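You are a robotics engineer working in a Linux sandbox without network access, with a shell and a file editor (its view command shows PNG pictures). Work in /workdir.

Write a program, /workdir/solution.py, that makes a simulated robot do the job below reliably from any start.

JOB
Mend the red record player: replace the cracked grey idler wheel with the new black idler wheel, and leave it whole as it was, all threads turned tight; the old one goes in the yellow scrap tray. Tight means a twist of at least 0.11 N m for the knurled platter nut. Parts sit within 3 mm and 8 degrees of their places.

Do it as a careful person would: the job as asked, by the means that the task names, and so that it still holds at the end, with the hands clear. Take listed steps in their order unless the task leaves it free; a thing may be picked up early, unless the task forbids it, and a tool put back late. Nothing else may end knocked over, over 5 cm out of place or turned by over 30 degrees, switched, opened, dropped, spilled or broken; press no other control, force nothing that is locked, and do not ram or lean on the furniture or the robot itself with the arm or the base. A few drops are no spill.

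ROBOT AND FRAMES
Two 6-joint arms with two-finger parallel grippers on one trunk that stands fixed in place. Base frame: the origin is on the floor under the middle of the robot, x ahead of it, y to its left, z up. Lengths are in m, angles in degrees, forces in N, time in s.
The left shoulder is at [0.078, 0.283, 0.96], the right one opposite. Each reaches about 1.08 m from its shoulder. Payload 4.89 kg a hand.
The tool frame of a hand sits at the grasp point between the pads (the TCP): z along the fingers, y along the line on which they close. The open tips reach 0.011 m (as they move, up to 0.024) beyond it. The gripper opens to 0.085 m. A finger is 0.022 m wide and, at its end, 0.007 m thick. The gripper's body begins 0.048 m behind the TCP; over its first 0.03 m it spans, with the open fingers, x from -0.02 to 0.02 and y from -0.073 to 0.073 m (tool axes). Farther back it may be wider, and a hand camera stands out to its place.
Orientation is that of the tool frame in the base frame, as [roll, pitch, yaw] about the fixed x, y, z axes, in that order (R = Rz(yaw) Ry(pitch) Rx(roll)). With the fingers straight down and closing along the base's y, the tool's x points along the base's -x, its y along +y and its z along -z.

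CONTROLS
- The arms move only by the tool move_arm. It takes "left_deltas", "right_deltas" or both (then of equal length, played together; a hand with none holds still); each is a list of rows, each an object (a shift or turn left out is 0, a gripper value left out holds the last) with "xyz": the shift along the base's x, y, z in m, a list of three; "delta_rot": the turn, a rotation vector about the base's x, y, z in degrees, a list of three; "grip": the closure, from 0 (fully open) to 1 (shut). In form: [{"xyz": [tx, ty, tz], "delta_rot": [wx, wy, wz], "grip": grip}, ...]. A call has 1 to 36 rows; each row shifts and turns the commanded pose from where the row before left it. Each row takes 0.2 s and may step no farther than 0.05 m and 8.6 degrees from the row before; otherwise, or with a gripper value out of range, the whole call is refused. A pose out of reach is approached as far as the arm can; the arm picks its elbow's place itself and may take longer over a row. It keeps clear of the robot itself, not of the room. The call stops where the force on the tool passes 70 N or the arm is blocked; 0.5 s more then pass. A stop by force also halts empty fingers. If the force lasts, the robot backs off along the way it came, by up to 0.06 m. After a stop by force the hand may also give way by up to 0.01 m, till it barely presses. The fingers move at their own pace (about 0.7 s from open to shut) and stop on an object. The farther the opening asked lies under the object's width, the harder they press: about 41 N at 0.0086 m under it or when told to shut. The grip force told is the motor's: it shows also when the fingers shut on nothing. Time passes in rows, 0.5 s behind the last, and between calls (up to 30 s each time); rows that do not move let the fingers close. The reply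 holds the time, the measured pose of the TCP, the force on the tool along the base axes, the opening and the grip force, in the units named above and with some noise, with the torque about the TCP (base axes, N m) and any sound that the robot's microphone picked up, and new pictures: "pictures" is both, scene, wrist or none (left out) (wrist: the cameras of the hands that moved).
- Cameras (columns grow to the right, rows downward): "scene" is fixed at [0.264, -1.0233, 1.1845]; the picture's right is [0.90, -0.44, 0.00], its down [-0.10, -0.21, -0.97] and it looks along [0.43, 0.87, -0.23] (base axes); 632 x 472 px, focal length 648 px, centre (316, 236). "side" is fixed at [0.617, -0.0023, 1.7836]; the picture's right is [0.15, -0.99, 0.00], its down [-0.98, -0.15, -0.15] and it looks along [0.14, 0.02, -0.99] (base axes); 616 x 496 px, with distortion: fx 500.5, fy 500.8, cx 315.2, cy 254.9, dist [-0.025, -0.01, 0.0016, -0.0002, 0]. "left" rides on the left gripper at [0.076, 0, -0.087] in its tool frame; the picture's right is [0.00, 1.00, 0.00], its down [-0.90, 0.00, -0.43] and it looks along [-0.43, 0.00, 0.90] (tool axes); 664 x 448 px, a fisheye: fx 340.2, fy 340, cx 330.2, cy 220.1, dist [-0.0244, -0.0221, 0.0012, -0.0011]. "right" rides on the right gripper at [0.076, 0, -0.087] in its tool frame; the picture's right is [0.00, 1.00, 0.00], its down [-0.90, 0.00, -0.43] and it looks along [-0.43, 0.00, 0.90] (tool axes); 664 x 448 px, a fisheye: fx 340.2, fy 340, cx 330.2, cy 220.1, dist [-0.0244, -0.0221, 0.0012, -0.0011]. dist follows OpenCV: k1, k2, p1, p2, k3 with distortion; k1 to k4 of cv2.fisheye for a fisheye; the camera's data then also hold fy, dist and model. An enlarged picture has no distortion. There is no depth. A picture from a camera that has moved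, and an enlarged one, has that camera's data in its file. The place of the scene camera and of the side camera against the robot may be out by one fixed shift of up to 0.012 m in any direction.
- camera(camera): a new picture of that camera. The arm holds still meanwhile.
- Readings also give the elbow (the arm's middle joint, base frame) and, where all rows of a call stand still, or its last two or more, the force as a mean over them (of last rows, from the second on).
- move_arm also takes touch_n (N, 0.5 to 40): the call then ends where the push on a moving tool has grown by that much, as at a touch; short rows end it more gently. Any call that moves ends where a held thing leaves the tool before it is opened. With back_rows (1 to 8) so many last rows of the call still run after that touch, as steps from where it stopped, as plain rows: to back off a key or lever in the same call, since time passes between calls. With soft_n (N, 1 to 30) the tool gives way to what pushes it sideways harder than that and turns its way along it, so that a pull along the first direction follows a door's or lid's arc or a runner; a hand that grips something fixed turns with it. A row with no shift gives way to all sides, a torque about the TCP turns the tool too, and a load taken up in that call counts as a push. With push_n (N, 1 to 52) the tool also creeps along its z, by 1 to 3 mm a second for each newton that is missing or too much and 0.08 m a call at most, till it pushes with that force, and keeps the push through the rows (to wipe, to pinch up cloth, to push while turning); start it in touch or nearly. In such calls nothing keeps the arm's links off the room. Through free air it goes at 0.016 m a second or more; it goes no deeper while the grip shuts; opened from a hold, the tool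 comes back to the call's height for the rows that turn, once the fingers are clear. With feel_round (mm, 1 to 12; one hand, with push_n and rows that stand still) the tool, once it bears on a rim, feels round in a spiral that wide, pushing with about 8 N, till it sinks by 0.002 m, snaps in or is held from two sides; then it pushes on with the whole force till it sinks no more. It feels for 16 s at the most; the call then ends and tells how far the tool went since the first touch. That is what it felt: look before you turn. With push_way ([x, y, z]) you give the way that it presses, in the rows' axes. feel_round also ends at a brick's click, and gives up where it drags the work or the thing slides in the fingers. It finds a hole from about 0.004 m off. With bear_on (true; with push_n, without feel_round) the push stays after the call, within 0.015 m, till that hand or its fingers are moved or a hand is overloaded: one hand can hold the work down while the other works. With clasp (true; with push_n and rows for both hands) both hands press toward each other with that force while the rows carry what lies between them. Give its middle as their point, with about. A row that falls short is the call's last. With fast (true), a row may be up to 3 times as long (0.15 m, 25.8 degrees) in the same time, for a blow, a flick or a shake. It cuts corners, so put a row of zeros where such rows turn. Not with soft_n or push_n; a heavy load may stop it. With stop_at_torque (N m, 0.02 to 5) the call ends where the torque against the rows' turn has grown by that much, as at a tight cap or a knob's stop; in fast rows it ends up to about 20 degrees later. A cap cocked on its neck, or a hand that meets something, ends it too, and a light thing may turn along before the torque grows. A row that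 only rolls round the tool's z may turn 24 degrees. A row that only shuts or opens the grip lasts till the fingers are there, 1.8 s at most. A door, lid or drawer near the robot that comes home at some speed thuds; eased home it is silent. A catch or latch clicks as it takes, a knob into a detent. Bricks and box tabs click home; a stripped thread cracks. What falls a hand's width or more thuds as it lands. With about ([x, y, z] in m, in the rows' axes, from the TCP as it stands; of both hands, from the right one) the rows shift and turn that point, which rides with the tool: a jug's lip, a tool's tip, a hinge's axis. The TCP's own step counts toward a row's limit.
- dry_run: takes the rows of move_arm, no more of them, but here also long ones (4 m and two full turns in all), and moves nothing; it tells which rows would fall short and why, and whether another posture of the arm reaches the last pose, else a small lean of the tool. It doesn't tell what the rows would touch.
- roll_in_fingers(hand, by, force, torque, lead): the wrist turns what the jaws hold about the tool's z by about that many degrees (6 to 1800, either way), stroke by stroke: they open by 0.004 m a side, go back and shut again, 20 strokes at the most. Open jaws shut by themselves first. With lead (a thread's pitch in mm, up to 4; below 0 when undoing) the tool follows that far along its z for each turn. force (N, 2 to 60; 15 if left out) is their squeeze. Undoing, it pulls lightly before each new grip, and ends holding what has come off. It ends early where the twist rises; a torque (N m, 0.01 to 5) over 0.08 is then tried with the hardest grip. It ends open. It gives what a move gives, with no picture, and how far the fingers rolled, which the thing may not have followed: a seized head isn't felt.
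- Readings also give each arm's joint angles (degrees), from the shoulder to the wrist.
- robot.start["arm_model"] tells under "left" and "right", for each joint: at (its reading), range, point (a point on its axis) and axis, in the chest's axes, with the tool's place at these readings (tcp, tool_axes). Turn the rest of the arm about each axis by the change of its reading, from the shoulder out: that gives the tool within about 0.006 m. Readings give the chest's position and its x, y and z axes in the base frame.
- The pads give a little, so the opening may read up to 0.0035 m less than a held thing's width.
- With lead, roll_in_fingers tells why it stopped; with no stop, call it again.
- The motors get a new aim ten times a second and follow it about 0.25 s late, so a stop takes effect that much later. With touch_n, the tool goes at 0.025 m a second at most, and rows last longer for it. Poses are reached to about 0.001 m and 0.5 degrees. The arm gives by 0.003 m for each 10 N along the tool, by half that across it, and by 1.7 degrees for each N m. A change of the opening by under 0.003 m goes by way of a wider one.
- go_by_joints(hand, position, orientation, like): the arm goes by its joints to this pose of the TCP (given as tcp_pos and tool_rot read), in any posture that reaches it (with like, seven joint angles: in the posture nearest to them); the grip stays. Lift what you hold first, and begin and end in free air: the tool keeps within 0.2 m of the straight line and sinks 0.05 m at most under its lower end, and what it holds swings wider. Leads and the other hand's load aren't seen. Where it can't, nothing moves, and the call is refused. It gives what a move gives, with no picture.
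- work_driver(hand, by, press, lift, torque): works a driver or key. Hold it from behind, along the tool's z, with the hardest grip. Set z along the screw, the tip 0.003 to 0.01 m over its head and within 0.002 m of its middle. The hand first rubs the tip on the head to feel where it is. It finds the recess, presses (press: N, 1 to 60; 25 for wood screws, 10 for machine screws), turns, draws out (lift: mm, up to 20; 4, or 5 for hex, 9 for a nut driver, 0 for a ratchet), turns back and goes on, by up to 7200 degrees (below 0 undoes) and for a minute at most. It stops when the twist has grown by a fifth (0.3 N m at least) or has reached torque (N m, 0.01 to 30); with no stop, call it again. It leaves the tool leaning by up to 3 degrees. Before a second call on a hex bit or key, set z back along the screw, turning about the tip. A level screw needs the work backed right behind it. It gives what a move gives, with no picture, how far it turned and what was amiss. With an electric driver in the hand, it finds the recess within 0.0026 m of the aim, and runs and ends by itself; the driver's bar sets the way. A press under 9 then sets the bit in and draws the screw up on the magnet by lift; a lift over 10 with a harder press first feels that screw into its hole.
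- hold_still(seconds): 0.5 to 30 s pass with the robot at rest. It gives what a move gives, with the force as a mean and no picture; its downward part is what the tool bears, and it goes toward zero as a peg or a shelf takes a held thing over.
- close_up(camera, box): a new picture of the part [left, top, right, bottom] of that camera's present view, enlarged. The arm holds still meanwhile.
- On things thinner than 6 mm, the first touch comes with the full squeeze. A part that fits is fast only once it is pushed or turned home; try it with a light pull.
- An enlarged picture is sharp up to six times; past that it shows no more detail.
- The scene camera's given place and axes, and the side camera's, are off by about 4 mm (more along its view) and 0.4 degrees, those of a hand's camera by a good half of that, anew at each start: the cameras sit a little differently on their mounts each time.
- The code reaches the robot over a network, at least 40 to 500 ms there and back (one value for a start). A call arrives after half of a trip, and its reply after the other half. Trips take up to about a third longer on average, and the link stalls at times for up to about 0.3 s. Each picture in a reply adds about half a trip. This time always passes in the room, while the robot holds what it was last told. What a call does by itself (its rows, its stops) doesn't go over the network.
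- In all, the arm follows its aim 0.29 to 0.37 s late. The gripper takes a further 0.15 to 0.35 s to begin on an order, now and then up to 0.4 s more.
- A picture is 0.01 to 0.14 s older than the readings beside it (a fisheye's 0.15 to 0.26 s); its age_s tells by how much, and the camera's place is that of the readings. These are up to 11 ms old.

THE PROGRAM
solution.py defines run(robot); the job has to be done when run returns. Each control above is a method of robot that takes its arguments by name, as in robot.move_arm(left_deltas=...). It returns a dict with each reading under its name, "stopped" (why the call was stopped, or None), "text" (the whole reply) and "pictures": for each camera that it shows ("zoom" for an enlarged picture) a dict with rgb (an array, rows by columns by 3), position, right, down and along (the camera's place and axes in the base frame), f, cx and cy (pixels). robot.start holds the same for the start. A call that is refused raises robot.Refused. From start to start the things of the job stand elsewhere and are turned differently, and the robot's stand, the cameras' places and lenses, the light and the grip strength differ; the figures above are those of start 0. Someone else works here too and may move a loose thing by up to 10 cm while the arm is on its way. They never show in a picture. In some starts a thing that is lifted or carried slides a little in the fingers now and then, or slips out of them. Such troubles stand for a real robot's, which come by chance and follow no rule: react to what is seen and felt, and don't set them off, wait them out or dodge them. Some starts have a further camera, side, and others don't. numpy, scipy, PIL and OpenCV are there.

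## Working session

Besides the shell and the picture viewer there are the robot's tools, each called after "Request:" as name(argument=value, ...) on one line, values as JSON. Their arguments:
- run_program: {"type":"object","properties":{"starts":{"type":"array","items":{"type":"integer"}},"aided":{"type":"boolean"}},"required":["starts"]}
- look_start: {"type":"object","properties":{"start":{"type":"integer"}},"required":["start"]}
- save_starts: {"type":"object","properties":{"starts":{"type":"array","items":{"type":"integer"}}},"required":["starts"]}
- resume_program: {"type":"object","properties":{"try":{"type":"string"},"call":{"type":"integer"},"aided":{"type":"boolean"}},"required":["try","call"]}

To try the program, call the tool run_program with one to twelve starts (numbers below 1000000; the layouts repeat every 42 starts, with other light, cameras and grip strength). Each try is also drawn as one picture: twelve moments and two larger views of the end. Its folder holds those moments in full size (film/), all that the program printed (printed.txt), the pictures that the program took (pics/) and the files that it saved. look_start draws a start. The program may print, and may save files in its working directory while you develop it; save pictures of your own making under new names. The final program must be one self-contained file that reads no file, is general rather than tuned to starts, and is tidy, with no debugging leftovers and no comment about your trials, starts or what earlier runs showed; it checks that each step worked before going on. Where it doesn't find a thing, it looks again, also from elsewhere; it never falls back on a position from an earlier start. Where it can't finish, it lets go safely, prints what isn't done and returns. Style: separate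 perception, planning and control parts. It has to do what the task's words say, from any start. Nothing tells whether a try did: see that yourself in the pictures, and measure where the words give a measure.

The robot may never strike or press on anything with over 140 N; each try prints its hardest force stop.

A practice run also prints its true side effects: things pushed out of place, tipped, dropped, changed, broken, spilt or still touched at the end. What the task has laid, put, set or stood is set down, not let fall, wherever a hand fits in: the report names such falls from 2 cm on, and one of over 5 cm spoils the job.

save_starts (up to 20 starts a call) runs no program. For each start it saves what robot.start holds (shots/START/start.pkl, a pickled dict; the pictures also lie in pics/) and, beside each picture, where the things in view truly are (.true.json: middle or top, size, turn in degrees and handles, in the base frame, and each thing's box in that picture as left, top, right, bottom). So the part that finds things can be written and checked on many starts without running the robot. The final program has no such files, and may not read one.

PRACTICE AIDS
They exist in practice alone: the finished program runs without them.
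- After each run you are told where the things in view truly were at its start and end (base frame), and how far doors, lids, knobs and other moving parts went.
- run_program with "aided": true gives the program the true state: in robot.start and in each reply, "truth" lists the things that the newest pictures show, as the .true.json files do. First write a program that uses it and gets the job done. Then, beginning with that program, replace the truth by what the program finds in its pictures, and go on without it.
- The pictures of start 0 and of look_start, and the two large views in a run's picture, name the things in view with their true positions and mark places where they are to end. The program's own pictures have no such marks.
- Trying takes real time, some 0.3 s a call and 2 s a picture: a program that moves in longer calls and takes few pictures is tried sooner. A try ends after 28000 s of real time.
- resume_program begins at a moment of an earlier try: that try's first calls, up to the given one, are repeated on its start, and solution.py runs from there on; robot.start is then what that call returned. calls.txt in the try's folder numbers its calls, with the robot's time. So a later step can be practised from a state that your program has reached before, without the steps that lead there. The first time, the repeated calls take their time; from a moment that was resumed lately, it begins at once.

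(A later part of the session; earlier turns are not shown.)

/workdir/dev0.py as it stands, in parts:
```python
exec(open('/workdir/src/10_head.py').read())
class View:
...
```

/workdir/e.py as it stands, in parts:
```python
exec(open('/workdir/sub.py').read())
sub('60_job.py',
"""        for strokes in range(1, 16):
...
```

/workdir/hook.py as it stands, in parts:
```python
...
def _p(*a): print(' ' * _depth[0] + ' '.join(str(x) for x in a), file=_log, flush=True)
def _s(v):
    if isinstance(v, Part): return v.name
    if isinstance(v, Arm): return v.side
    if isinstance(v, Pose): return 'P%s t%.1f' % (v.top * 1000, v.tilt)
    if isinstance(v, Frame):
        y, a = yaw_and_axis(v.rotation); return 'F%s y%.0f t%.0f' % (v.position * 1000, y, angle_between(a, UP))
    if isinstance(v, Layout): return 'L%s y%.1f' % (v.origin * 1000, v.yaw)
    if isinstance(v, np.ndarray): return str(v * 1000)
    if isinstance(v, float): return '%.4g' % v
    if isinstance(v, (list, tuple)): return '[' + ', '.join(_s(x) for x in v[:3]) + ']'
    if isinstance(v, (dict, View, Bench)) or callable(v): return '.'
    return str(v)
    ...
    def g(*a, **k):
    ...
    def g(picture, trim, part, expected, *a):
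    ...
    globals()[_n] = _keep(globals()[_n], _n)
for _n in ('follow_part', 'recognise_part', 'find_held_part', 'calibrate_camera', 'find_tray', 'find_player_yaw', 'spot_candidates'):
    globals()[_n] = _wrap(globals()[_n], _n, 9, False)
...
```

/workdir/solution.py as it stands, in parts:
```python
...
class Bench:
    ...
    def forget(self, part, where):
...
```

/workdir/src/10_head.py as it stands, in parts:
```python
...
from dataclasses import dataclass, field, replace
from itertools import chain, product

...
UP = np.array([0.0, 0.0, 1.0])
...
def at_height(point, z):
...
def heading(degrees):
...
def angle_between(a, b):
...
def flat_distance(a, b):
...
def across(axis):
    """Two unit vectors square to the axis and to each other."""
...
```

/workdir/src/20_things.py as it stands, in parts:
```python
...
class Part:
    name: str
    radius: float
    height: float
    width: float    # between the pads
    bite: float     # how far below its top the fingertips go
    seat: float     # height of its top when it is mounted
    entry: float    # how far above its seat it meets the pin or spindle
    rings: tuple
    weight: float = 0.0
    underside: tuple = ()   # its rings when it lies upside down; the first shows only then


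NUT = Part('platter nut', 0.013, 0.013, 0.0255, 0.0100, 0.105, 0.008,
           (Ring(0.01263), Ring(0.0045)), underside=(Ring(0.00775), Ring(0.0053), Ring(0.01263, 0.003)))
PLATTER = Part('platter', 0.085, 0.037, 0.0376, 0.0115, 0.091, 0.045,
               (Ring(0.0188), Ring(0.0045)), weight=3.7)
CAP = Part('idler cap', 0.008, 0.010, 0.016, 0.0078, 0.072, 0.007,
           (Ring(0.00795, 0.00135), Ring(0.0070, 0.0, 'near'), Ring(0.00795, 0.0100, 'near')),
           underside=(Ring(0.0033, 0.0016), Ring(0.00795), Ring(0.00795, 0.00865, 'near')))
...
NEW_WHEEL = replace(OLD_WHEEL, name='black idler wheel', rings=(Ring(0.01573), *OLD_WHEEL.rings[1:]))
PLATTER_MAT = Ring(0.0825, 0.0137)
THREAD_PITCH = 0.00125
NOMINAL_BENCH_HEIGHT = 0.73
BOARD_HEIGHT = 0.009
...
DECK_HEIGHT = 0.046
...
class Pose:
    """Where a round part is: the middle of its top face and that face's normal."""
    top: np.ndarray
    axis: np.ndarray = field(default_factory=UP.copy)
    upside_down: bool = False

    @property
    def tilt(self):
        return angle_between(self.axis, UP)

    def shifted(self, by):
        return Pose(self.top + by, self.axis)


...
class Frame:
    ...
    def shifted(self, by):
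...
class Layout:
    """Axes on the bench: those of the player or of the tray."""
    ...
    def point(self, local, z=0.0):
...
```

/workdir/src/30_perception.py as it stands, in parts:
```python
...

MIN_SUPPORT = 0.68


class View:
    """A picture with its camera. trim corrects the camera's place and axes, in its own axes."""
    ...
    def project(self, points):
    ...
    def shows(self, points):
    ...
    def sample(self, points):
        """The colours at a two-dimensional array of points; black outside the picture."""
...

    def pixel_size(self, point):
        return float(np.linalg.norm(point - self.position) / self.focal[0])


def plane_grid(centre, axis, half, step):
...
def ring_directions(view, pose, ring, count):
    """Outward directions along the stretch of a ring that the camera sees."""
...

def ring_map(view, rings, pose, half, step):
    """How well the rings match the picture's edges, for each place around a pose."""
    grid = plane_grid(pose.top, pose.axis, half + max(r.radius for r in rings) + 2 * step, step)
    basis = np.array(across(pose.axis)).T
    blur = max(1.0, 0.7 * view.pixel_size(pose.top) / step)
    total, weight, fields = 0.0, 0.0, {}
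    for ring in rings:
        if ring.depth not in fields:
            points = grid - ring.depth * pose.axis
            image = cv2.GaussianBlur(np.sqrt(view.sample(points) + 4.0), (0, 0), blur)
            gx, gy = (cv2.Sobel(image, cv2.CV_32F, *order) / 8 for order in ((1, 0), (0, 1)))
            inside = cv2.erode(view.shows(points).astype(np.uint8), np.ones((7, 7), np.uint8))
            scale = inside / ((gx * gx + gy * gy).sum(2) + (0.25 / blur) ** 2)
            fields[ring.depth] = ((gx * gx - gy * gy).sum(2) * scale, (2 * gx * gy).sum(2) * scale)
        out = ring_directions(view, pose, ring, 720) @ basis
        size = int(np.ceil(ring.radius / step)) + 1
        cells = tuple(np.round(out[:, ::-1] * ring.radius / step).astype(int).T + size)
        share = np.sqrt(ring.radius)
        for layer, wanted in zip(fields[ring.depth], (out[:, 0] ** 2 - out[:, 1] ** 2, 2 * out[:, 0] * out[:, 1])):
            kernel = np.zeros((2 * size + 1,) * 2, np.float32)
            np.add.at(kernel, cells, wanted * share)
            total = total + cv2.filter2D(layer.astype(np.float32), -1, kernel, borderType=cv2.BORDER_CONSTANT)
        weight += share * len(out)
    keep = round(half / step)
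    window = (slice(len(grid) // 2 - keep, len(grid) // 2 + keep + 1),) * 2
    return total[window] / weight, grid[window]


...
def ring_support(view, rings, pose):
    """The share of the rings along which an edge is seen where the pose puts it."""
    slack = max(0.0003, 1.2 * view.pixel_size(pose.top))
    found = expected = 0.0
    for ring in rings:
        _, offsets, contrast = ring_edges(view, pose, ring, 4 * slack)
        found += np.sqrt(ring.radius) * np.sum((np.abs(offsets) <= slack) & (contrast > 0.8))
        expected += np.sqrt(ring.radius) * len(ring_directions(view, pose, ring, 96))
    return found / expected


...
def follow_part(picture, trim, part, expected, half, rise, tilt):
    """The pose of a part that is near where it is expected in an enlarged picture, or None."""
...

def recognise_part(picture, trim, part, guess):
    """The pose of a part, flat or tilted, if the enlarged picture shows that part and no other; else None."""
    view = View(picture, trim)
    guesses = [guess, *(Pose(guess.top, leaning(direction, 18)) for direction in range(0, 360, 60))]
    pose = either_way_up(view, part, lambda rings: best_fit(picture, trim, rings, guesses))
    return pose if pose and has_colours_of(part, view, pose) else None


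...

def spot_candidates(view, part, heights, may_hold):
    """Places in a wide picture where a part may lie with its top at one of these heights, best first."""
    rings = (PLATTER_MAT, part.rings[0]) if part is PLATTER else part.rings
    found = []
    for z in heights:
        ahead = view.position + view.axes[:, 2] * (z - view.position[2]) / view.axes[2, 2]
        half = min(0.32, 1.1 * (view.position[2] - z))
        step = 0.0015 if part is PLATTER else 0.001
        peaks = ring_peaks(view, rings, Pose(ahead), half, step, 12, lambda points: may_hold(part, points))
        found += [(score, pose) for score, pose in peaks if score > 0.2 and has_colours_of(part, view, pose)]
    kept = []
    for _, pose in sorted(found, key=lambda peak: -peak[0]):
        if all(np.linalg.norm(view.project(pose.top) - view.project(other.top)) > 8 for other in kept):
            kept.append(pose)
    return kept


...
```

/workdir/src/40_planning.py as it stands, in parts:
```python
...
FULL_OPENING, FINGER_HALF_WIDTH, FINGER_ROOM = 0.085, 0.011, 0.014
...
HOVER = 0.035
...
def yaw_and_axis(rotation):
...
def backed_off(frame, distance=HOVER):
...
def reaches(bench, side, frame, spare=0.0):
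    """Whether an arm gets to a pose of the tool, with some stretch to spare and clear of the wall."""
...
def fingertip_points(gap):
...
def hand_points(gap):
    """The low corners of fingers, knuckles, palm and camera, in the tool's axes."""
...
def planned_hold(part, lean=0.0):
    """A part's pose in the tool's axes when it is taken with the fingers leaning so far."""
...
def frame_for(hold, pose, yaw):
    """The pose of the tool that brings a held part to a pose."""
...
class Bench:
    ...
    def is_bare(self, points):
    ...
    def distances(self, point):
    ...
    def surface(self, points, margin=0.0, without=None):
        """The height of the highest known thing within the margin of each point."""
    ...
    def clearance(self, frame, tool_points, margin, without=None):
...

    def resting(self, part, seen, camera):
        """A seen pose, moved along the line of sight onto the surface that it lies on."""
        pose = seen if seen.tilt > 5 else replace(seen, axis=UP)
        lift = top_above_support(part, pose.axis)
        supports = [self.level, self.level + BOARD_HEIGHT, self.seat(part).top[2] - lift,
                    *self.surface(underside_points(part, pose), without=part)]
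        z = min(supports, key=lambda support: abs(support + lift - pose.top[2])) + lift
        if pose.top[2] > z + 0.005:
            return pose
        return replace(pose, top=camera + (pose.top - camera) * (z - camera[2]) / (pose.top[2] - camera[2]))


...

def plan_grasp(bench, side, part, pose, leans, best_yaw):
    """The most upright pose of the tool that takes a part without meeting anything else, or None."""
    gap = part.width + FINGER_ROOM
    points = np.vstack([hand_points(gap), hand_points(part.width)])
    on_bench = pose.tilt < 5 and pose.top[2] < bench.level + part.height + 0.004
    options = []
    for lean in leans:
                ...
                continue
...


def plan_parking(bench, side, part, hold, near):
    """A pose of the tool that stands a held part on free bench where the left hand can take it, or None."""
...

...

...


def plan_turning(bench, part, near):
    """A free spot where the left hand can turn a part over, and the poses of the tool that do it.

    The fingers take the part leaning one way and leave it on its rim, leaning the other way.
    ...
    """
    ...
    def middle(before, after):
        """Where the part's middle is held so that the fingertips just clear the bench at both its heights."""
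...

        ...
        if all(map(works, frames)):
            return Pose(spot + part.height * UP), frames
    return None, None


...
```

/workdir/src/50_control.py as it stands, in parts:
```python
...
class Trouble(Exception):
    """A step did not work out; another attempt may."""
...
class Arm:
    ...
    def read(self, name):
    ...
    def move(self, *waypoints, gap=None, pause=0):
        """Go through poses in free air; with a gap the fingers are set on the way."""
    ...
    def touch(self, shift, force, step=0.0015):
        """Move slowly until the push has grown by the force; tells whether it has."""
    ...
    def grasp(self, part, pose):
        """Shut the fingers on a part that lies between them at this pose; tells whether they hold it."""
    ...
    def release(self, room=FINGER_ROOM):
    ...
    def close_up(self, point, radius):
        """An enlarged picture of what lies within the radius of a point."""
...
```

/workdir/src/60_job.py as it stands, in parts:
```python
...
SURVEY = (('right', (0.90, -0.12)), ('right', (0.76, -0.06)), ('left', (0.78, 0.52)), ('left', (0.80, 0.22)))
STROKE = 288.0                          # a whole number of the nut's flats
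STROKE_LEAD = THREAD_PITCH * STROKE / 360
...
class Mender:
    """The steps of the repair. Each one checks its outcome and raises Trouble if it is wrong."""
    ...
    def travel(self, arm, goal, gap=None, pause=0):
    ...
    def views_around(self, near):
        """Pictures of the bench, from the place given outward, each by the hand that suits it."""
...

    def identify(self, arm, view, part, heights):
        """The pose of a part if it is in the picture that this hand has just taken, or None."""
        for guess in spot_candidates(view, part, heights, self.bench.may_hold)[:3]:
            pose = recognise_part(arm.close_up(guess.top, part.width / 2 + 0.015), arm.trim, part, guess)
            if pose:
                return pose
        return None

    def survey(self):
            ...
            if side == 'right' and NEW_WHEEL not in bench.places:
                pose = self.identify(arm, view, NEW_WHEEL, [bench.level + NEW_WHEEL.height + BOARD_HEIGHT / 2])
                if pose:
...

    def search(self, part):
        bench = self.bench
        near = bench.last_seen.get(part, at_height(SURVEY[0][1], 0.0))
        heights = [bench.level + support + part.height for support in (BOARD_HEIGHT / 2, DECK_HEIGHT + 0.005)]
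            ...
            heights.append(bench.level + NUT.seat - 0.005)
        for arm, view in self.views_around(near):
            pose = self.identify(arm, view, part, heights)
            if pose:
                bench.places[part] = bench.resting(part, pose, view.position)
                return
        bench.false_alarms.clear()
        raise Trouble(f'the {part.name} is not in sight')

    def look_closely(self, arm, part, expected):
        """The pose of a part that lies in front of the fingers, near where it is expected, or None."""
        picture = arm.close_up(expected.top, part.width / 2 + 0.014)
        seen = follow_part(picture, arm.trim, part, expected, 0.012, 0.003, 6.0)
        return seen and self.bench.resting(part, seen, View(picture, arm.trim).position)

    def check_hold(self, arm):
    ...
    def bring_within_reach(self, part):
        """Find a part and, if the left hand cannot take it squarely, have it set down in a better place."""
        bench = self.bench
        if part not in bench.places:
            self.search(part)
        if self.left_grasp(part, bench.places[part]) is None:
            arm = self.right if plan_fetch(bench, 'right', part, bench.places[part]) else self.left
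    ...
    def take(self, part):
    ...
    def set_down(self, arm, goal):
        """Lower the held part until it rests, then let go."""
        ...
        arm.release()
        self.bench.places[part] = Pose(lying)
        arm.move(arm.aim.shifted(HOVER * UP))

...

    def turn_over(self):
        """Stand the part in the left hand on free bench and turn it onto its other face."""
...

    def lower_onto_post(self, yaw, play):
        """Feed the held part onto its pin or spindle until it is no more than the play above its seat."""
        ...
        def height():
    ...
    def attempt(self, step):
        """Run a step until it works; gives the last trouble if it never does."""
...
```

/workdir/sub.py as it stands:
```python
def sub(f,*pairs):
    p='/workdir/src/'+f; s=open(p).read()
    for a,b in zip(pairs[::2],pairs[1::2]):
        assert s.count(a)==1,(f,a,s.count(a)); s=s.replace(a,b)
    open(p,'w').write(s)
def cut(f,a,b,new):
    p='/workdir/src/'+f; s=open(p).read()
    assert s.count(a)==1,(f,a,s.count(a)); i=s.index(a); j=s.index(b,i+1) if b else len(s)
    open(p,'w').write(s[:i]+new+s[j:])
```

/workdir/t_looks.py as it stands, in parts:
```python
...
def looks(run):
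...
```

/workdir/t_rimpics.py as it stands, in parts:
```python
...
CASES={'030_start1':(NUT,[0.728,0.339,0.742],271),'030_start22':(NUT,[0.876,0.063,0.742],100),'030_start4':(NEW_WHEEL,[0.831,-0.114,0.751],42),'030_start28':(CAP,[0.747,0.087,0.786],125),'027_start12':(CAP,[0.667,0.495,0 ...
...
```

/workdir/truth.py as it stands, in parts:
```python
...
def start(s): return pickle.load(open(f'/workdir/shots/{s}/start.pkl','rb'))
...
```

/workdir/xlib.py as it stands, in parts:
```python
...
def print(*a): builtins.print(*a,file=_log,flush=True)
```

View /workdir/m.png

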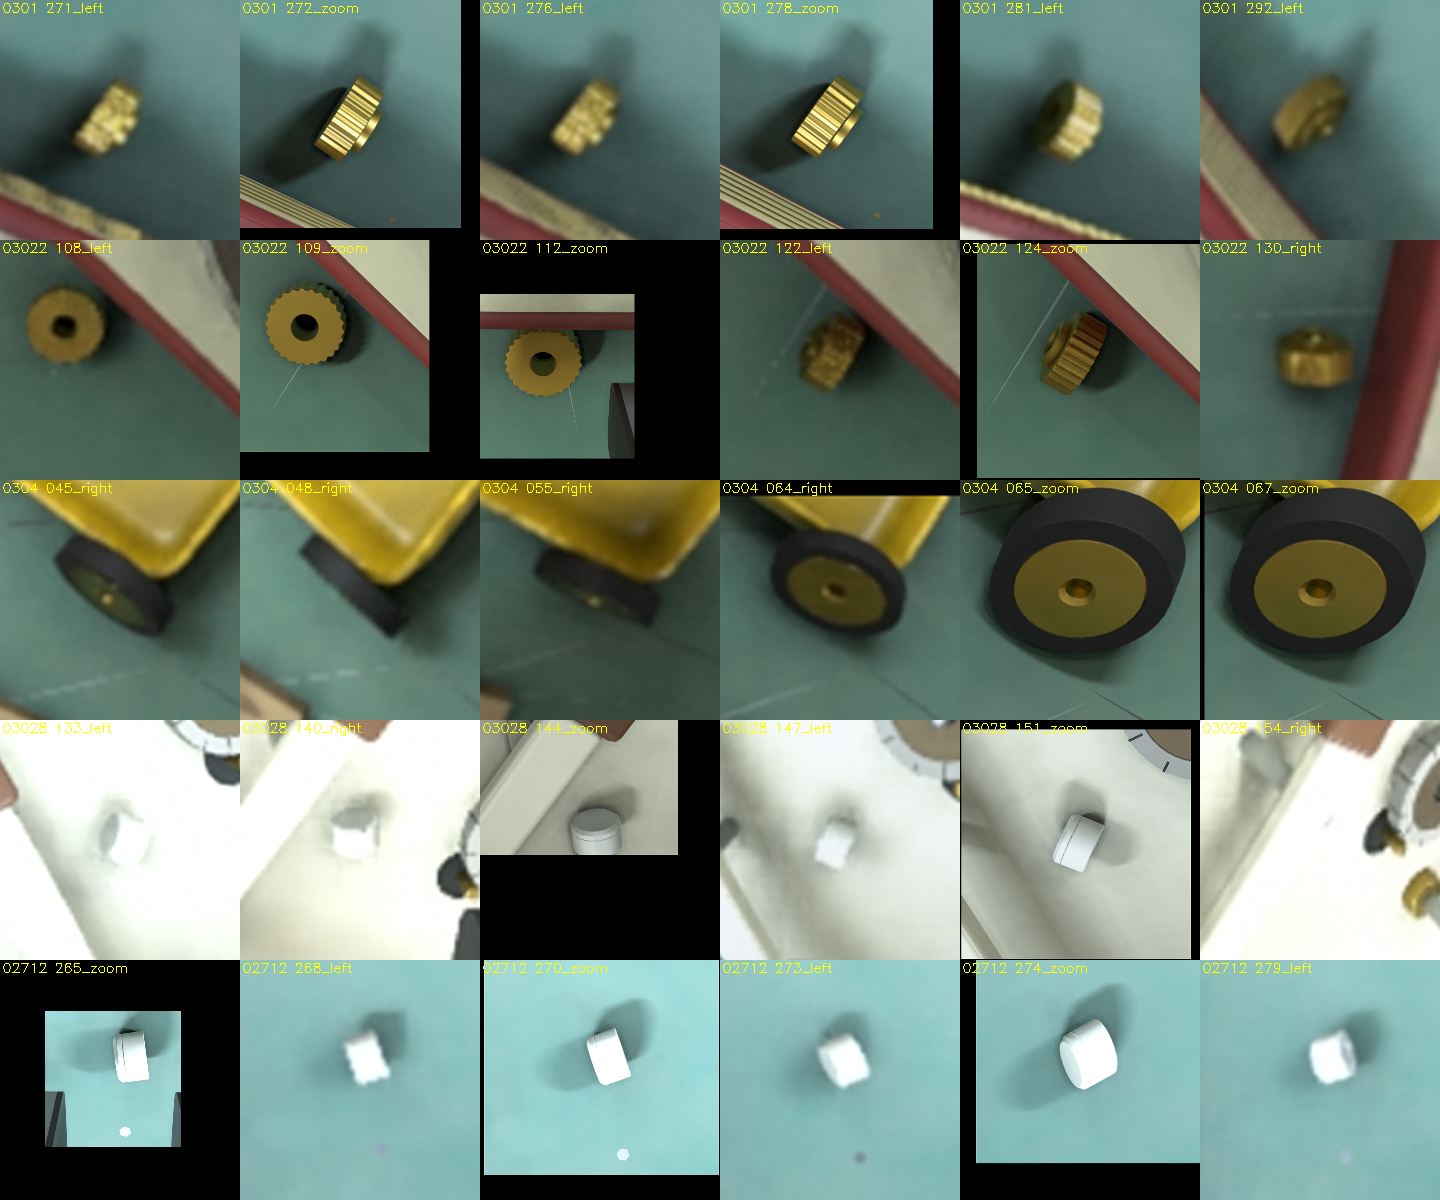

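```bash
cd /workdir; cp -r src src_bak030; python3 - <<'E'
exec(open('/workdir/sub.py').read())
sub('30_perception.py',
'''def ring_map(view, rings, pose, half, step):
''',
'''def edge_field(view, grid, step):
    """The picture's edges on a grid of points: cosine and sine of twice their angle, zero where there are none."""
    blur = max(1.0, 0.7 * view.pixel_size(grid[len(grid) // 2, len(grid) // 2]) / step)
    image = cv2.GaussianBlur(np.sqrt(view.sample(grid) + 4.0), (0, 0), blur)
    gx, gy = (cv2.Sobel(image, cv2.CV_32F, *order) / 8 for order in ((1, 0), (0, 1)))
    inside = cv2.erode(view.shows(grid).astype(np.uint8), np.ones((7, 7), np.uint8))
    scale = inside / ((gx * gx + gy * gy).sum(2) + (0.25 / blur) ** 2)
    return (gx * gx - gy * gy).sum(2) * scale, (2 * gx * gy).sum(2) * scale


def outline_match(edges, points, normals):
    """How well an outline, given in grid steps, lies along the edges when it is centred on each cell."""
    size = int(np.ceil(np.abs(points).max())) + 1
    cells = tuple(np.round(points[:, ::-1]).astype(int).T + size)
    total = 0.0
    for layer, wanted in zip(edges, (normals[:, 0] ** 2 - normals[:, 1] ** 2, 2 * normals[:, 0] * normals[:, 1])):
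        kernel = np.zeros((2 * size + 1,) * 2, np.float32)
        np.add.at(kernel, cells, wanted)
        total = total + cv2.filter2D(layer.astype(np.float32), -1, kernel, borderType=cv2.BORDER_CONSTANT)
    return total


def ring_map(view, rings, pose, half, step):
''')
cut('30_perception.py',
"""    blur = max(1.0, 0.7 * view.pixel_size(pose.top) / step)
    total, weight""",
"""    keep = round(half / step)
""",
"""    edges = {depth: edge_field(view, grid - depth * pose.axis, step) for depth in {ring.depth for ring in rings}}
    total = weight = 0.0
    for ring in rings:
        out = ring_directions(view, pose, ring, 720) @ basis
        total = total + np.sqrt(ring.radius) * outline_match(edges[ring.depth], out * ring.radius / step, out)
        weight += np.sqrt(ring.radius) * len(out)
""")
sub('30_perception.py',
'''def spot_candidates(''',
'''def rim_outline(view, part, middle, yaw):
    """Evenly spaced points and normals of the outline of a part on its rim, seen at the height of its middle."""
    angles = np.linspace(0, 2 * np.pi, 48, endpoint=False)[:, None]
    circle = part.radius * (np.cos(angles) * heading(yaw + 90) + np.sin(angles) * UP)
    rays = middle - view.position + np.vstack([circle + end * RIM_WIDTH / 2 * heading(yaw) for end in (-1, 1)])
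    seen = (view.position - middle + rays * (middle[2] - view.position[2]) / rays[:, 2:]) @ np.array(across(UP)).T
    corners = cv2.convexHull(seen.astype(np.float32))[:, 0]
    corners = np.vstack([corners, corners[:1]])
    lengths = np.append(0.0, np.cumsum(np.linalg.norm(np.diff(corners, axis=0), axis=1)))
    points = np.stack([np.interp(np.linspace(0, lengths[-1], 201), lengths, c) for c in corners.T], axis=1)
    sides = np.diff(points, axis=0)
    return points[:-1] + sides / 2, sides[:, ::-1] * [1, -1] / np.linalg.norm(sides, axis=1, keepdims=True)


def find_on_rim(view, part, middle):
    """The best match for a part that stands on its rim near this point: score, middle and the yaw of its axis."""
    step = part.radius / 25
    grid = plane_grid(middle, UP, 2 * part.radius + 0.012, step)
    edges = edge_field(view, grid, step)
    matches = []
    for yaw in range(0, 180, 4):
        points, normals = rim_outline(view, part, middle, yaw)
        score = outline_match(edges, points / step, normals) / len(points)
        matches.append((float(score.max()), Layout(grid[np.unravel_index(np.argmax(score), score.shape)], yaw)))
    return max(matches, key=lambda match: match[0])


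def spot_candidates(''')
sub('20_things.py', "THREAD_PITCH =", "RIM_WIDTH = 0.0096  # much the same for nut, cap and wheels\nTHREAD_PITCH =")
E
cat > t_rim.py <<'E'
from t_rimpics import *
import time
ims=[]
for run,(part,c,first) in CASES.items():
    c=np.array(c); pos=[];neg=[]
    for l in looks(run):
        if l['fn']!='recognise_part' or l['part']!=part.name or l['result']: continue
        v=View(l['pic'],l['trim']); g=l['expected'][0]
        best=[]
        for z in (0.73,0.73+DECK_HEIGHT):
            m=v.position+(g-v.position)*(z+part.radius-v.position[2])/(g[2]-v.position[2])
            t=time.time(); s,L=find_on_rim(v,part,m); best.append((s,L)); t=time.time()-t
        s,L=max(best,key=lambda b:b[0])
        px=v.project(c); isin=np.all(np.abs(px-330)<230)
        (pos if isin else neg).append((s,L,l,v,[round(b[0],2) for b in best]))
    print(run,part.name,'t %.2f'%t)
    print('  pos',[(b,l['call'],L.yaw,((L.origin-c)*1000).round(0).tolist()) for s,L,l,v,b in pos][:14])
    neg.sort(key=lambda x:-x[0]); print('  neg',[(b,l['call']) for s,L,l,v,b in neg[:8]],len(neg))
    row=[]
    for s,L,l,v,b in pos[:4]+[None]*0+neg[:3]:
        im=v.rgb[...,::-1].copy(); pts,_=rim_outline(v,part,L.origin,L.yaw)
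        for q in v.project(L.origin+pts@np.array(across(UP)))[::3]: cv2.circle(im,tuple(np.round(q).astype(int)),3,(0,0,255),-1)
        im=cv2.resize(im,(220,220),interpolation=cv2.INTER_AREA); cv2.putText(im,'%d %.2f'%(l['call'],s),(3,15),0,0.5,(0,255,255)); row.append(im)
    while len(row)<7: row.append(row[0]*0)
    ims.append(np.hstack(row))
cv2.imwrite('m.png',np.vstack(ims))
E
python3 t_rim.py
```

```text
030_start1 platter nut t 0.23
  pos [([0.72, 0.47], 232, 48, [-1.0, -2.0, 1.0]), ([0.78, 0.46], 238, 48, [-2.0, -2.0, 1.0]), ([0.85, 0.66], 253, 48, [-3.0, -2.0, 1.0]), ([0.72, 0.47], 295, 48, [-1.0, -2.0, 1.0]), ([0.77, 0.47], 300, 48, [-2.0, -3.0, 1.0]), ([0.85, 0.66], 315, 48, [-3.0, -2.0, 1.0]), ([0.72, 0.48], 360, 48, [-1.0, -2.0, 1.0]), ([0.77, 0.47], 365, 48, [-2.0, -2.0, 1.0]), ([0.71, 0.48], 426, 48, [-1.0, -2.0, 1.0]), ([0.76, 0.47], 430, 48, [-2.0, -3.0, 1.0]), ([0.86, 0.67], 445, 52, [-3.0, -2.0, 1.0]), ([0.81, 0.71], 461, 52, [-2.0, -1.0, 1.0])]
  neg [([0.79, 0.8], 350), ([0.78, 0.79], 414), ([0.77, 0.72], 354), ([0.77, 0.72], 484), ([0.76, 0.72], 419), ([0.75, 0.73], 237), ([0.75, 0.74], 299), ([0.75, 0.73], 429)] 139
030_start22 platter nut t 0.21
  pos [([0.73, 0.61], 99, 36, [1.0, 0.0, 1.0]), ([0.83, 0.63], 104, 36, [1.0, -0.0, 1.0]), ([0.74, 0.59], 167, 36, [1.0, 1.0, 1.0]), ([0.82, 0.63], 172, 36, [0.0, -0.0, 1.0]), ([0.74, 0.59], 235, 36, [1.0, 0.0, 1.0]), ([0.8, 0.63], 240, 36, [1.0, -0.0, 1.0]), ([0.84, 0.61], 264, 32, [2.0, 0.0, 1.0]), ([0.74, 0.61], 303, 36, [1.0, 0.0, 1.0]), ([0.83, 0.63], 308, 36, [0.0, 0.0, 1.0])]
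  neg [([0.49, 0.81], 126), ([0.5, 0.8], 262), ([0.5, 0.8], 194), ([0.51, 0.79], 330), ([0.5, 0.78], 166), ([0.5, 0.78], 302), ([0.5, 0.77], 98), ([0.5, 0.77], 234)] 147
030_start4 black idler wheel t 0.18
  pos [([0.55, 0.49], 52, 168, [-12.0, -36.0, 1.0]), ([0.58, 0.6], 54, 156, [6.0, -26.0, 47.0]), ([0.55, 0.5], 64, 140, [-2.0, 4.0, 1.0]), ([0.86, 0.56], 87, 164, [-0.0, 0.0, 1.0]), ([0.55, 0.51], 98, 164, [-12.0, -37.0, 1.0]), ([0.86, 0.56], 132, 164, [0.0, 0.0, 1.0]), ([0.55, 0.5], 146, 168, [-12.0, -37.0, 1.0]), ([0.55, 0.51], 194, 168, [-11.0, -37.0, 1.0]), ([0.58, 0.6], 196, 156, [7.0, -27.0, 47.0]), ([0.55, 0.51], 206, 148, [6.0, 21.0, 1.0]), ([0.54, 0.52], 242, 168, [-11.0, -36.0, 1.0]), ([0.6, 0.58], 244, 176, [4.0, -2.0, 1.0])]
  neg [([0.75, 0.79], 128), ([0.76, 0.78], 83), ([0.76, 0.78], 273), ([0.76, 0.78], 178), ([0.75, 0.78], 224), ([0.74, 0.68], 152), ([0.74, 0.67], 200), ([0.74, 0.62], 42)] 93
030_start28 idler cap t 0.17
  pos [([0.67, 0.65], 119, 52, [18.0, -28.0, -48.0]), ([0.69, 0.64], 189, 48, [18.0, -28.0, -48.0]), ([0.7, 0.66], 260, 48, [18.0, -28.0, -48.0]), ([0.49, 0.68], 319, 44, [0.0, 1.0, -2.0]), ([0.71, 0.66], 401, 48, [18.0, -28.0, -48.0])]
  neg [([0.79, 0.55], 129), ([0.76, 0.52], 423), ([0.73, 0.57], 281), ([0.72, 0.56], 352), ([0.58, 0.71], 288), ([0.69, 0.6], 411), ([0.69, 0.61], 269), ([0.57, 0.68], 347)] 189
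027_start12 idler cap t 0.28
  pos [([0.88, 0.49], 228, 116, [-7.0, 0.0, 0.0]), ([0.92, 0.54], 232, 116, [-6.0, 0.0, 0.0]), ([0.9, 0.44], 237, 116, [-7.0, 1.0, 0.0]), ([0.86, 0.49], 293, 116, [-7.0, -0.0, 0.0]), ([0.87, 0.48], 303, 116, [-7.0, 0.0, 0.0]), ([0.92, 0.54], 308, 116, [-7.0, 1.0, 0.0]), ([0.89, 0.44], 313, 116, [-7.0, 0.0, 0.0]), ([0.86, 0.49], 371, 116, [-6.0, -0.0, 0.0]), ([0.91, 0.54], 374, 116, [-6.0, 1.0, 0.0]), ([0.91, 0.44], 379, 116, [-8.0, 1.0, 0.0])]
  neg [([0.7, 0.61], 280), ([0.69, 0.61], 421), ([0.69, 0.62], 354), ([0.69, 0.54], 270), ([0.55, 0.69], 285), ([0.55, 0.67], 361), ([0.55, 0.67], 265), ([0.55, 0.67], 275)] 109
```

View /workdir/m.png

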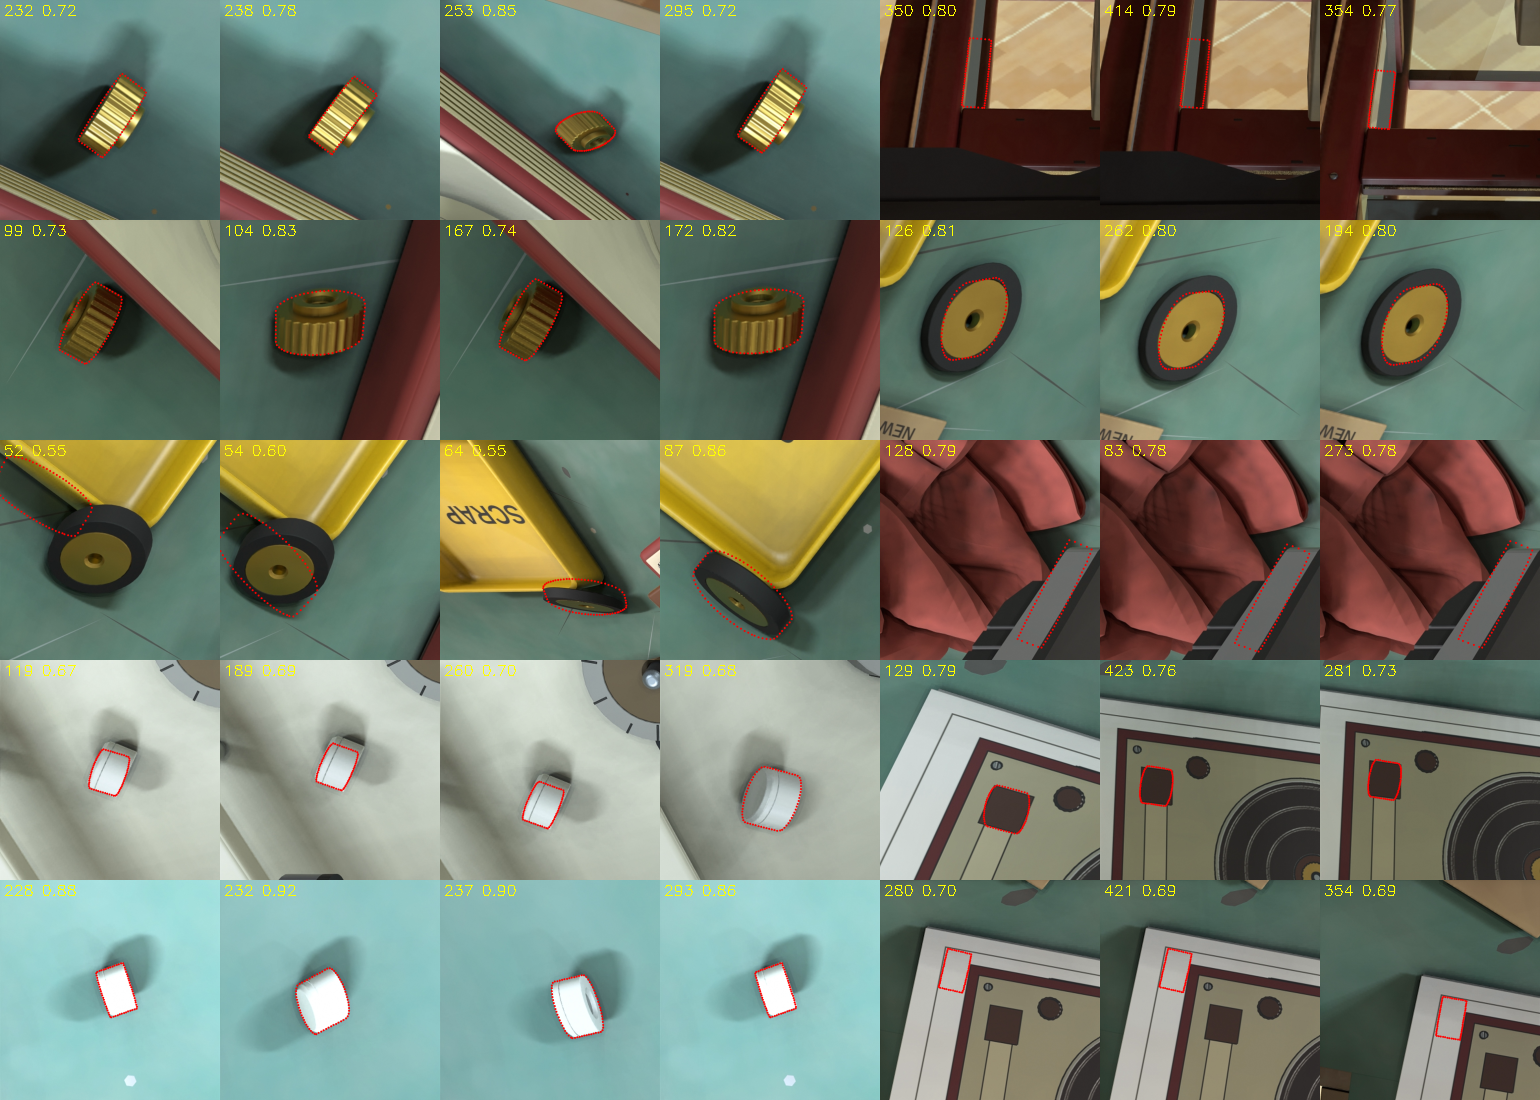

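```bash
cd /workdir; python3 - <<'E'
exec(open('/workdir/sub.py').read())
sub('20_things.py',
'''    underside: tuple = ()   # its rings when it lies upside down; the first shows only then
''',
'''    underside: tuple = ()   # its rings when it lies upside down; the first shows only then
    on_rim: bool = False

    @property
    def edgewise(self):
        """The part as the fingers meet it when it stands on its rim."""
        return replace(self, height=2 * self.radius, width=self.height, bite=min(1.5 * self.radius, 0.016), on_rim=True)
''',
'''    """Where a round part is: the middle of its top face and that face's normal."""
''',
'''    """Where a round part is: the middle of its top and the normal there; on its rim, also the way it faces."""
''',
'''    upside_down: bool = False
''',
'''    upside_down: bool = False
    facing: float = 0.0
''')
cut('30_perception.py', 'def find_on_rim(', 'def spot_candidates(',
'''def find_on_rim(view, part, expected):
    """The pose of a part that stands on its rim near where it is expected in an enlarged picture, or None."""
    step, middle = part.radius / 25, expected.top - part.radius * UP
    grid = plane_grid(middle, UP, 2 * part.radius + 0.012, step)
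    edges = edge_field(view, grid, step)
    matches = []
    for facing in range(0, 180, 4):
        points, normals = rim_outline(view, part, middle, facing)
        score = outline_match(edges, points / step, normals) / len(points)
        top = grid[np.unravel_index(np.argmax(score), score.shape)] + part.radius * UP
        matches.append((score.max(), Pose(top, facing=facing)))
    score, pose = max(matches, key=lambda match: match[0])
    return pose if score > MIN_RIM_MATCH else None


''')
sub('30_perception.py', 'MIN_SUPPORT = 0.68\n', 'MIN_SUPPORT = 0.68\nMIN_RIM_MATCH = 0.62\n',
'def rim_outline(view, part, middle, yaw):', 'def rim_outline(view, part, middle, facing):',
'heading(yaw + 90) + np.sin', 'heading(facing + 90) + np.sin',
'RIM_WIDTH / 2 * heading(yaw) for', 'RIM_WIDTH / 2 * heading(facing) for',
'''    def pixel_size(self, point):''',
'''    def behind(self, point, z):
        """Where the line of sight to a point passes a height."""
        return self.position + (point - self.position) * (z - self.position[2]) / (point[2] - self.position[2])

    def pixel_size(self, point):''',
'''        ahead = view.position + view.axes[:, 2] * (z - view.position[2]) / view.axes[2, 2]
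''','''        ahead = view.behind(view.position + view.axes[:, 2], z)
''')
sub('40_planning.py',
'''    def resting(self, part, seen, camera):''',
'''    def is_open_ground(self, point, radius):
        """Whether a point is on the empty deck, or on bench that was mostly seen bare for this radius around."""
        if abs(self.surface(point) - point[2]) > 0.001:
            return False
        return point[2] > self.level + 0.001 or self.bare[self.distances(point) < radius].mean() > 0.45

    def resting(self, part, seen, view):''',
'''        if pose.top[2] > z + 0.005:
            return pose
        return replace(pose, top=camera + (pose.top - camera) * (z - camera[2]) / (pose.top[2] - camera[2]))
''',
'''        return pose if pose.top[2] > z + 0.005 else replace(pose, top=view.behind(pose.top, z))
''')
cut('40_planning.py', 'def plan_grasp(', 'def plan_parking(',
'''def ways_to_take(part, pose, best_yaw):
    """The hand's yaws and shifts along its x with which the pads meet a part, each with its cost."""
    if part.on_rim:
        return [(pose.facing + side + turn, shift, 0.5 * abs(turn) + 1000 * abs(shift)) for side in (-90, 90)
                for turn in range(-20, 21, 10) for shift in (0.0, -0.005, 0.005, -0.009, 0.009)]
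    return [(best_yaw + turn, 0.0, 0.1 * abs(turn)) for turn in range(-120, 121, 10)]


def plan_grasp(bench, side, part, pose, leans, best_yaw):
    """The most upright pose of the tool that takes a part without meeting anything else, or None."""
    gap = part.width + FINGER_ROOM
    points = np.vstack([hand_points(gap), hand_points(part.width)])
    on_bench = pose.tilt < 5 and pose.top[2] < bench.level + part.height + 0.004
    options = []
    for lean, (yaw, shift, cost) in product(leans, ways_to_take(part, pose, best_yaw)):
        frame = frame_for(planned_hold(part, lean), pose.shifted(shift * heading(yaw)), yaw)
        if not (reaches(bench, side, frame) and reaches(bench, side, backed_off(frame))):
            continue
        overlap = max(0.0, -bench.clearance(frame, points, 0.003, without=part))
        tips = frame.position + frame.rotation.apply(fingertip_points(gap))
        clutter = 1 - bench.is_bare(tips).mean() if on_bench else 0.0
        slant = angle_between(yaw_and_axis(frame.rotation)[1], UP)
        if overlap < 0.004 and slant < 50:
            options.append((cost + 0.5 * slant + 0.5 * lean + 10000 * overlap + 120 * clutter, frame))
    return min(options, key=lambda option: option[0])[1] if options else None


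''')
sub('40_planning.py',
'''    """A free spot where the left hand can turn a part over, and the poses of the tool that do it.
''','''    """A free spot where the left hand can turn a part over, and the poses of the tool that do it; or None.
''',
'''            return Pose(spot + part.height * UP), frames
    return None, None
''','''            return Pose(spot + part.height * UP, facing=yaw), frames
    return None
''')
sub('60_job.py',
'''    def identify(self, arm, view, part, heights):
        """The pose of a part if it is in the picture that this hand has just taken, or None."""
        for guess in spot_candidates(view, part, heights, self.bench.may_hold)[:3]:
            pose = recognise_part(arm.close_up(guess.top, part.width / 2 + 0.015), arm.trim, part, guess)
            if pose:
                return pose
        return None
''',
'''    def identify(self, arm, view, part, heights, rejected):
        """The pose of a part if it is in this hand's last picture, else None; other things go to rejected."""
        for guess in spot_candidates(view, part, heights, self.bench.may_hold)[:3]:
            picture = arm.close_up(guess.top, part.width / 2 + 0.015)
            pose = recognise_part(picture, arm.trim, part, guess)
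            if pose:
                return pose
            rejected.append((View(picture, arm.trim), guess))
        return None

    def identify_on_rim(self, part, rejected):
        """The pose in which most of these enlarged pictures show a part standing on its rim, or None."""
        bench, sightings = self.bench, []
        for (view, guess), ground in product(rejected, (bench.level, bench.level + DECK_HEIGHT)):
            pose = find_on_rim(view, part, Pose(view.behind(guess.top, ground + part.radius) + part.radius * UP))
            if pose and bench.is_open_ground(at_height(pose.top, ground), part.radius + 0.008):
                sightings.append(pose)
        return max(sightings, key=lambda a: sum(flat_distance(a.top, b.top) < 0.008 for b in sightings), default=None)
''',
'''NEW_WHEEL, [bench.level + NEW_WHEEL.height + BOARD_HEIGHT / 2])''', '''NEW_WHEEL, [bench.level + NEW_WHEEL.height + BOARD_HEIGHT / 2], [])''',
'''        for arm, view in self.views_around(near):
            pose = self.identify(arm, view, part, heights)
            if pose:
                bench.places[part] = bench.resting(part, pose, view.position)
                return
        bench.false_alarms.clear()
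        raise Trouble(f'the {part.name} is not in sight')
''',
'''        rejected = []
        for arm, view in self.views_around(near):
            pose = self.identify(arm, view, part, heights, rejected)
            if pose:
                bench.places[part] = bench.resting(part, pose, view)
                return
        pose = None if part is PLATTER else self.identify_on_rim(part, rejected)
        if pose is None:
            bench.false_alarms.clear()
            raise Trouble(f'the {part.name} is not in sight')
        self.lay_flat(part, pose)
''',
'''        picture = arm.close_up(expected.top, part.width / 2 + 0.014)
        seen = follow_part(picture, arm.trim, part, expected, 0.012, 0.003, 6.0)
        return seen and self.bench.resting(part, seen, View(picture, arm.trim).position)
''',
'''        if part.on_rim:
            picture = arm.close_up(expected.top - part.radius * UP, part.radius + 0.014)
            return find_on_rim(View(picture, arm.trim), part, expected)
        picture = arm.close_up(expected.top, part.width / 2 + 0.014)
        seen = follow_part(picture, arm.trim, part, expected, 0.012, 0.003, 6.0)
        return seen and self.bench.resting(part, seen, View(picture, arm.trim))
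''',
'''        self.bench.places[part] = Pose(lying)
''','''        self.bench.places[part] = Pose(lying, facing=yaw_and_axis(goal.rotation)[0] + 90)
''')
cut('60_job.py', '    def turn_over(self):', '    def lower_onto_post(',
'''    def turning_spot(self, part):
        plan = plan_turning(self.bench, part, self.left.frame.position)
        if plan is None:
            raise Trouble(f'there is no room to turn the {part.name} over')
        return plan

    def quarter_turn(self, part, spot, start, goal):
        arm = self.left
        arm.touch(start.position - arm.aim.position, 6.0, 0.0025)
        if not arm.grasp(part, spot):
            raise Trouble(f'the {part.name} could not be turned over')
        arm.move(start.shifted(HOVER * UP), goal.shifted(HOVER * UP), goal.shifted(SKIM * UP), pause=2)
        arm.touch(goal.position - arm.aim.position, 6.0)
        arm.release(0.006)

    def turn_over(self):
        """Stand the part in the left hand on free bench and turn it onto its other face."""
        arm, part = self.left, self.left.part
        spot, (take, on_rim, swung, take_again, leave) = self.turning_spot(part)
        self.set_down(arm, frame_for(arm.hold, spot, self.bench.work_yaw))
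        self.travel(arm, take.shifted(0.02 * UP), part.width + FINGER_ROOM, pause=2)
        self.quarter_turn(part, spot, take, on_rim)
        arm.move(*(frame.shifted(SKIM * UP) for frame in (on_rim, swung, take_again)), pause=2)
        self.quarter_turn(part, spot, take_again, leave)
        arm.move(arm.aim.shifted(HOVER * UP))

    def lay_flat(self, part, pose):
        """Take a part that stands on its rim by its faces, stand it on free bench and turn it onto one of them."""
        arm, bench, edgewise = self.left, self.bench, part.edgewise
        bench.places[edgewise] = pose
        self.take(edgewise)
        spot, (*_, take, leave) = self.turning_spot(part)
        standing = spot.shifted((edgewise.height - part.height) * UP)
        self.set_down(arm, frame_for(arm.hold, standing, spot.facing % 180 - 90))
        self.travel(arm, take.shifted(0.02 * UP), part.width + FINGER_ROOM, pause=2)
        del bench.places[edgewise]
        bench.places[part] = spot
        self.quarter_turn(part, spot, take, leave)
        arm.move(arm.aim.shifted(HOVER * UP))

''')
sub('60_job.py', "STROKE = 288.0 ", "SKIM = 0.0035                           # height at which the fingertips pass just over the bench\nSTROKE = 288.0 ")
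E
cat build.sh lint.py; ./build.sh; grep -n "resting\|plan_turning\|identify" t_*.py hook.py flip.py | head
```

```text
#!/bin/bash
cd /workdir; cat src/*.py > solution.py; [ "$1" = final ] || cat hook.py >> solution.py; python -m py_compile solution.py && python lint.py; date
import ast,glob,builtins,collections
src=''.join(open(f).read() for f in sorted(glob.glob('/workdir/src/*.py'))); t=ast.parse(src)
F={};M=collections.defaultdict(list)
for n in t.body:
    if isinstance(n,ast.FunctionDef): F[n.name]=n
    if isinstance(n,ast.ClassDef):
        for m in n.body:
            if isinstance(m,ast.FunctionDef): M[m.name].append(m)
def ok(d,c,off):
    if any(isinstance(a,ast.Starred) for a in c.args) or any(k.arg is None for k in c.keywords): return True
    names=[a.arg for a in d.args.args][off:]; req=names[:len(names)-len(d.args.defaults)]
    if len(c.args)>len(names) and not d.args.vararg: return False
    kws=[k.arg for k in c.keywords]
    if any(k not in names+[a.arg for a in d.args.kwonlyargs] for k in kws) and not d.args.kwarg: return False
    return all(r in kws for r in req[len(c.args):])
defined=set(dir(builtins))
for n in ast.walk(t):
    if isinstance(n,(ast.FunctionDef,ast.ClassDef)): defined.add(n.name)
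    if isinstance(n,ast.Name) and isinstance(n.ctx,ast.Store): defined.add(n.id)
    if isinstance(n,ast.arg): defined.add(n.arg)
    if isinstance(n,ast.alias): defined.add(n.asname or n.name)
    if isinstance(n,ast.ExceptHandler): defined.add(n.name)
attrs=set(M)|{n.attr for n in ast.walk(t) if isinstance(n,ast.Attribute) and isinstance(n.ctx,ast.Store)}|{n.target.id for n in ast.walk(t) if isinstance(n,ast.AnnAssign)}
used=collections.Counter()
for c in ast.walk(t):
    if isinstance(c,ast.Name) and isinstance(c.ctx,ast.Load):
        used[c.id]+=1
        if c.id not in defined: print('undefined',c.id,c.lineno)
    if isinstance(c,ast.Attribute):
        used[c.attr]+=1
        if isinstance(c.value,ast.Name) and c.value.id in('self','arm','bench','part','pose','view','mender') and c.attr not in attrs: print('no attr',c.value.id,c.attr,c.lineno)
    if isinstance(c,ast.Call):
        if isinstance(c.func,ast.Name) and c.func.id in F and not ok(F[c.func.id],c,0): print('arity',c.func.id,c.lineno)
        if isinstance(c.func,ast.Attribute) and c.func.attr in M and 'robot' not in ast.dump(c.func.value) and not any(ok(d,c,1) for d in M[c.func.attr]): print('arity',c.func.attr,c.lineno)
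top=[x.id for n in t.body if isinstance(n,ast.Assign) for tg in n.targets for x in ast.walk(tg) if isinstance(x,ast.Name)]
print('unused:',[n for n in [*F,*M,*top] if not used[n] and n not in('run','__init__')], 'long lines:',[i+1 for i,l in enumerate(src.split('\n')) if len(l)>120], 'lines',src.count('\n'))
unused: [] long lines: [] lines 1575
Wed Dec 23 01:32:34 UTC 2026
t_wall.py:16:    t0=time.time(); tu=[plan_turning(b,p,hub)[0] for p in (NUT,CAP)]
```

```bash
cd /workdir; python3 - <<'E'
exec(open('/workdir/sub.py').read())
sub('10_head.py', "from itertools import", "from functools import cached_property\nfrom itertools import")
sub('20_things.py', '''    @property
    def edgewise''', '''    @cached_property
    def edgewise''')
sub('60_job.py',
'''        self.lay_flat(part, pose)
''','''        bench.places[part.edgewise] = pose
''',
'''    def search(self, part):
''','''    def search(self, part):
        """Look all over the bench for a part, which may lie on either face or stand on its rim."""
''',
'''        if part not in bench.places:
            self.search(part)
''','''        if part not in bench.places and part.edgewise not in bench.places:
            self.search(part)
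        if part not in bench.places:
            self.lay_flat(part)
''',
'def lay_flat(self, part, pose):', 'def lay_flat(self, part):',
'''        bench.places[edgewise] = pose
        self.take(edgewise)''', '''        self.take(edgewise)''')
E
sed -i 's/plan_turning(b,p,hub)\[0\]/(plan_turning(b,p,hub) or [None])[0]/' t_wall.py
sed -i "s/'find_tray', 'find_player_yaw', 'spot_candidates')/'find_tray', 'find_player_yaw', 'spot_candidates')/" hook.py
python3 - <<'E'
s=open('/workdir/hook.py').read()
s=s.replace("if isinstance(v, Part): return v.name","if isinstance(v, Part): return v.name + ' (rim)' * v.on_rim")
s=s.replace("return 'P%s t%.1f' % (v.top * 1000, v.tilt)","return 'P%s t%.1f' % (v.top * 1000, v.tilt) + (' f%.0f' % v.facing if v.facing else '')")
open('/workdir/hook.py','w').write(s)
E
cat > rim.py <<'E'

# ---- practice only: stand parts on their rims after they were stood on the bench ----
def _rim(self, part):
    _p('HARNESS RIM', part.name)
    self.take(part); arm = self.left
    spot, (take, on_rim, *_) = self.turning_spot(part)
    self.set_down(arm, frame_for(arm.hold, spot, self.bench.work_yaw))
    self.travel(arm, take.shifted(0.02 * UP), part.width + FINGER_ROOM, pause=2)
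    self.quarter_turn(part, spot, take, on_rim)
    arm.move(arm.aim.shifted(0.06 * UP))
    self.bench.forget(part, spot.top + [0.03, -0.02, 0])
    _p('HARNESS END')
    self.attempt(lambda: self.bring_within_reach(part))
_steps0 = Mender.steps
def _steps(self):
    out = []
    for name, step in _steps0(self):
        out.append((name, step))
        part = {'bring the black idler wheel near': NEW_WHEEL, 'take off the platter nut': NUT, 'take off the idler cap': CAP}.get(name)
        if part: out.append(('rim', lambda part=part: _rim(self, part)))
    return out
Mender.steps = _steps
E
./build.sh; cat rim.py >> solution.py; python3 -m py_compile solution.py; python3 t_eval.py 2>&1 | tail -12
```

```text
unused: [] long lines: [] lines 1578
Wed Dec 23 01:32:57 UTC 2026
0 bad; 0s
```

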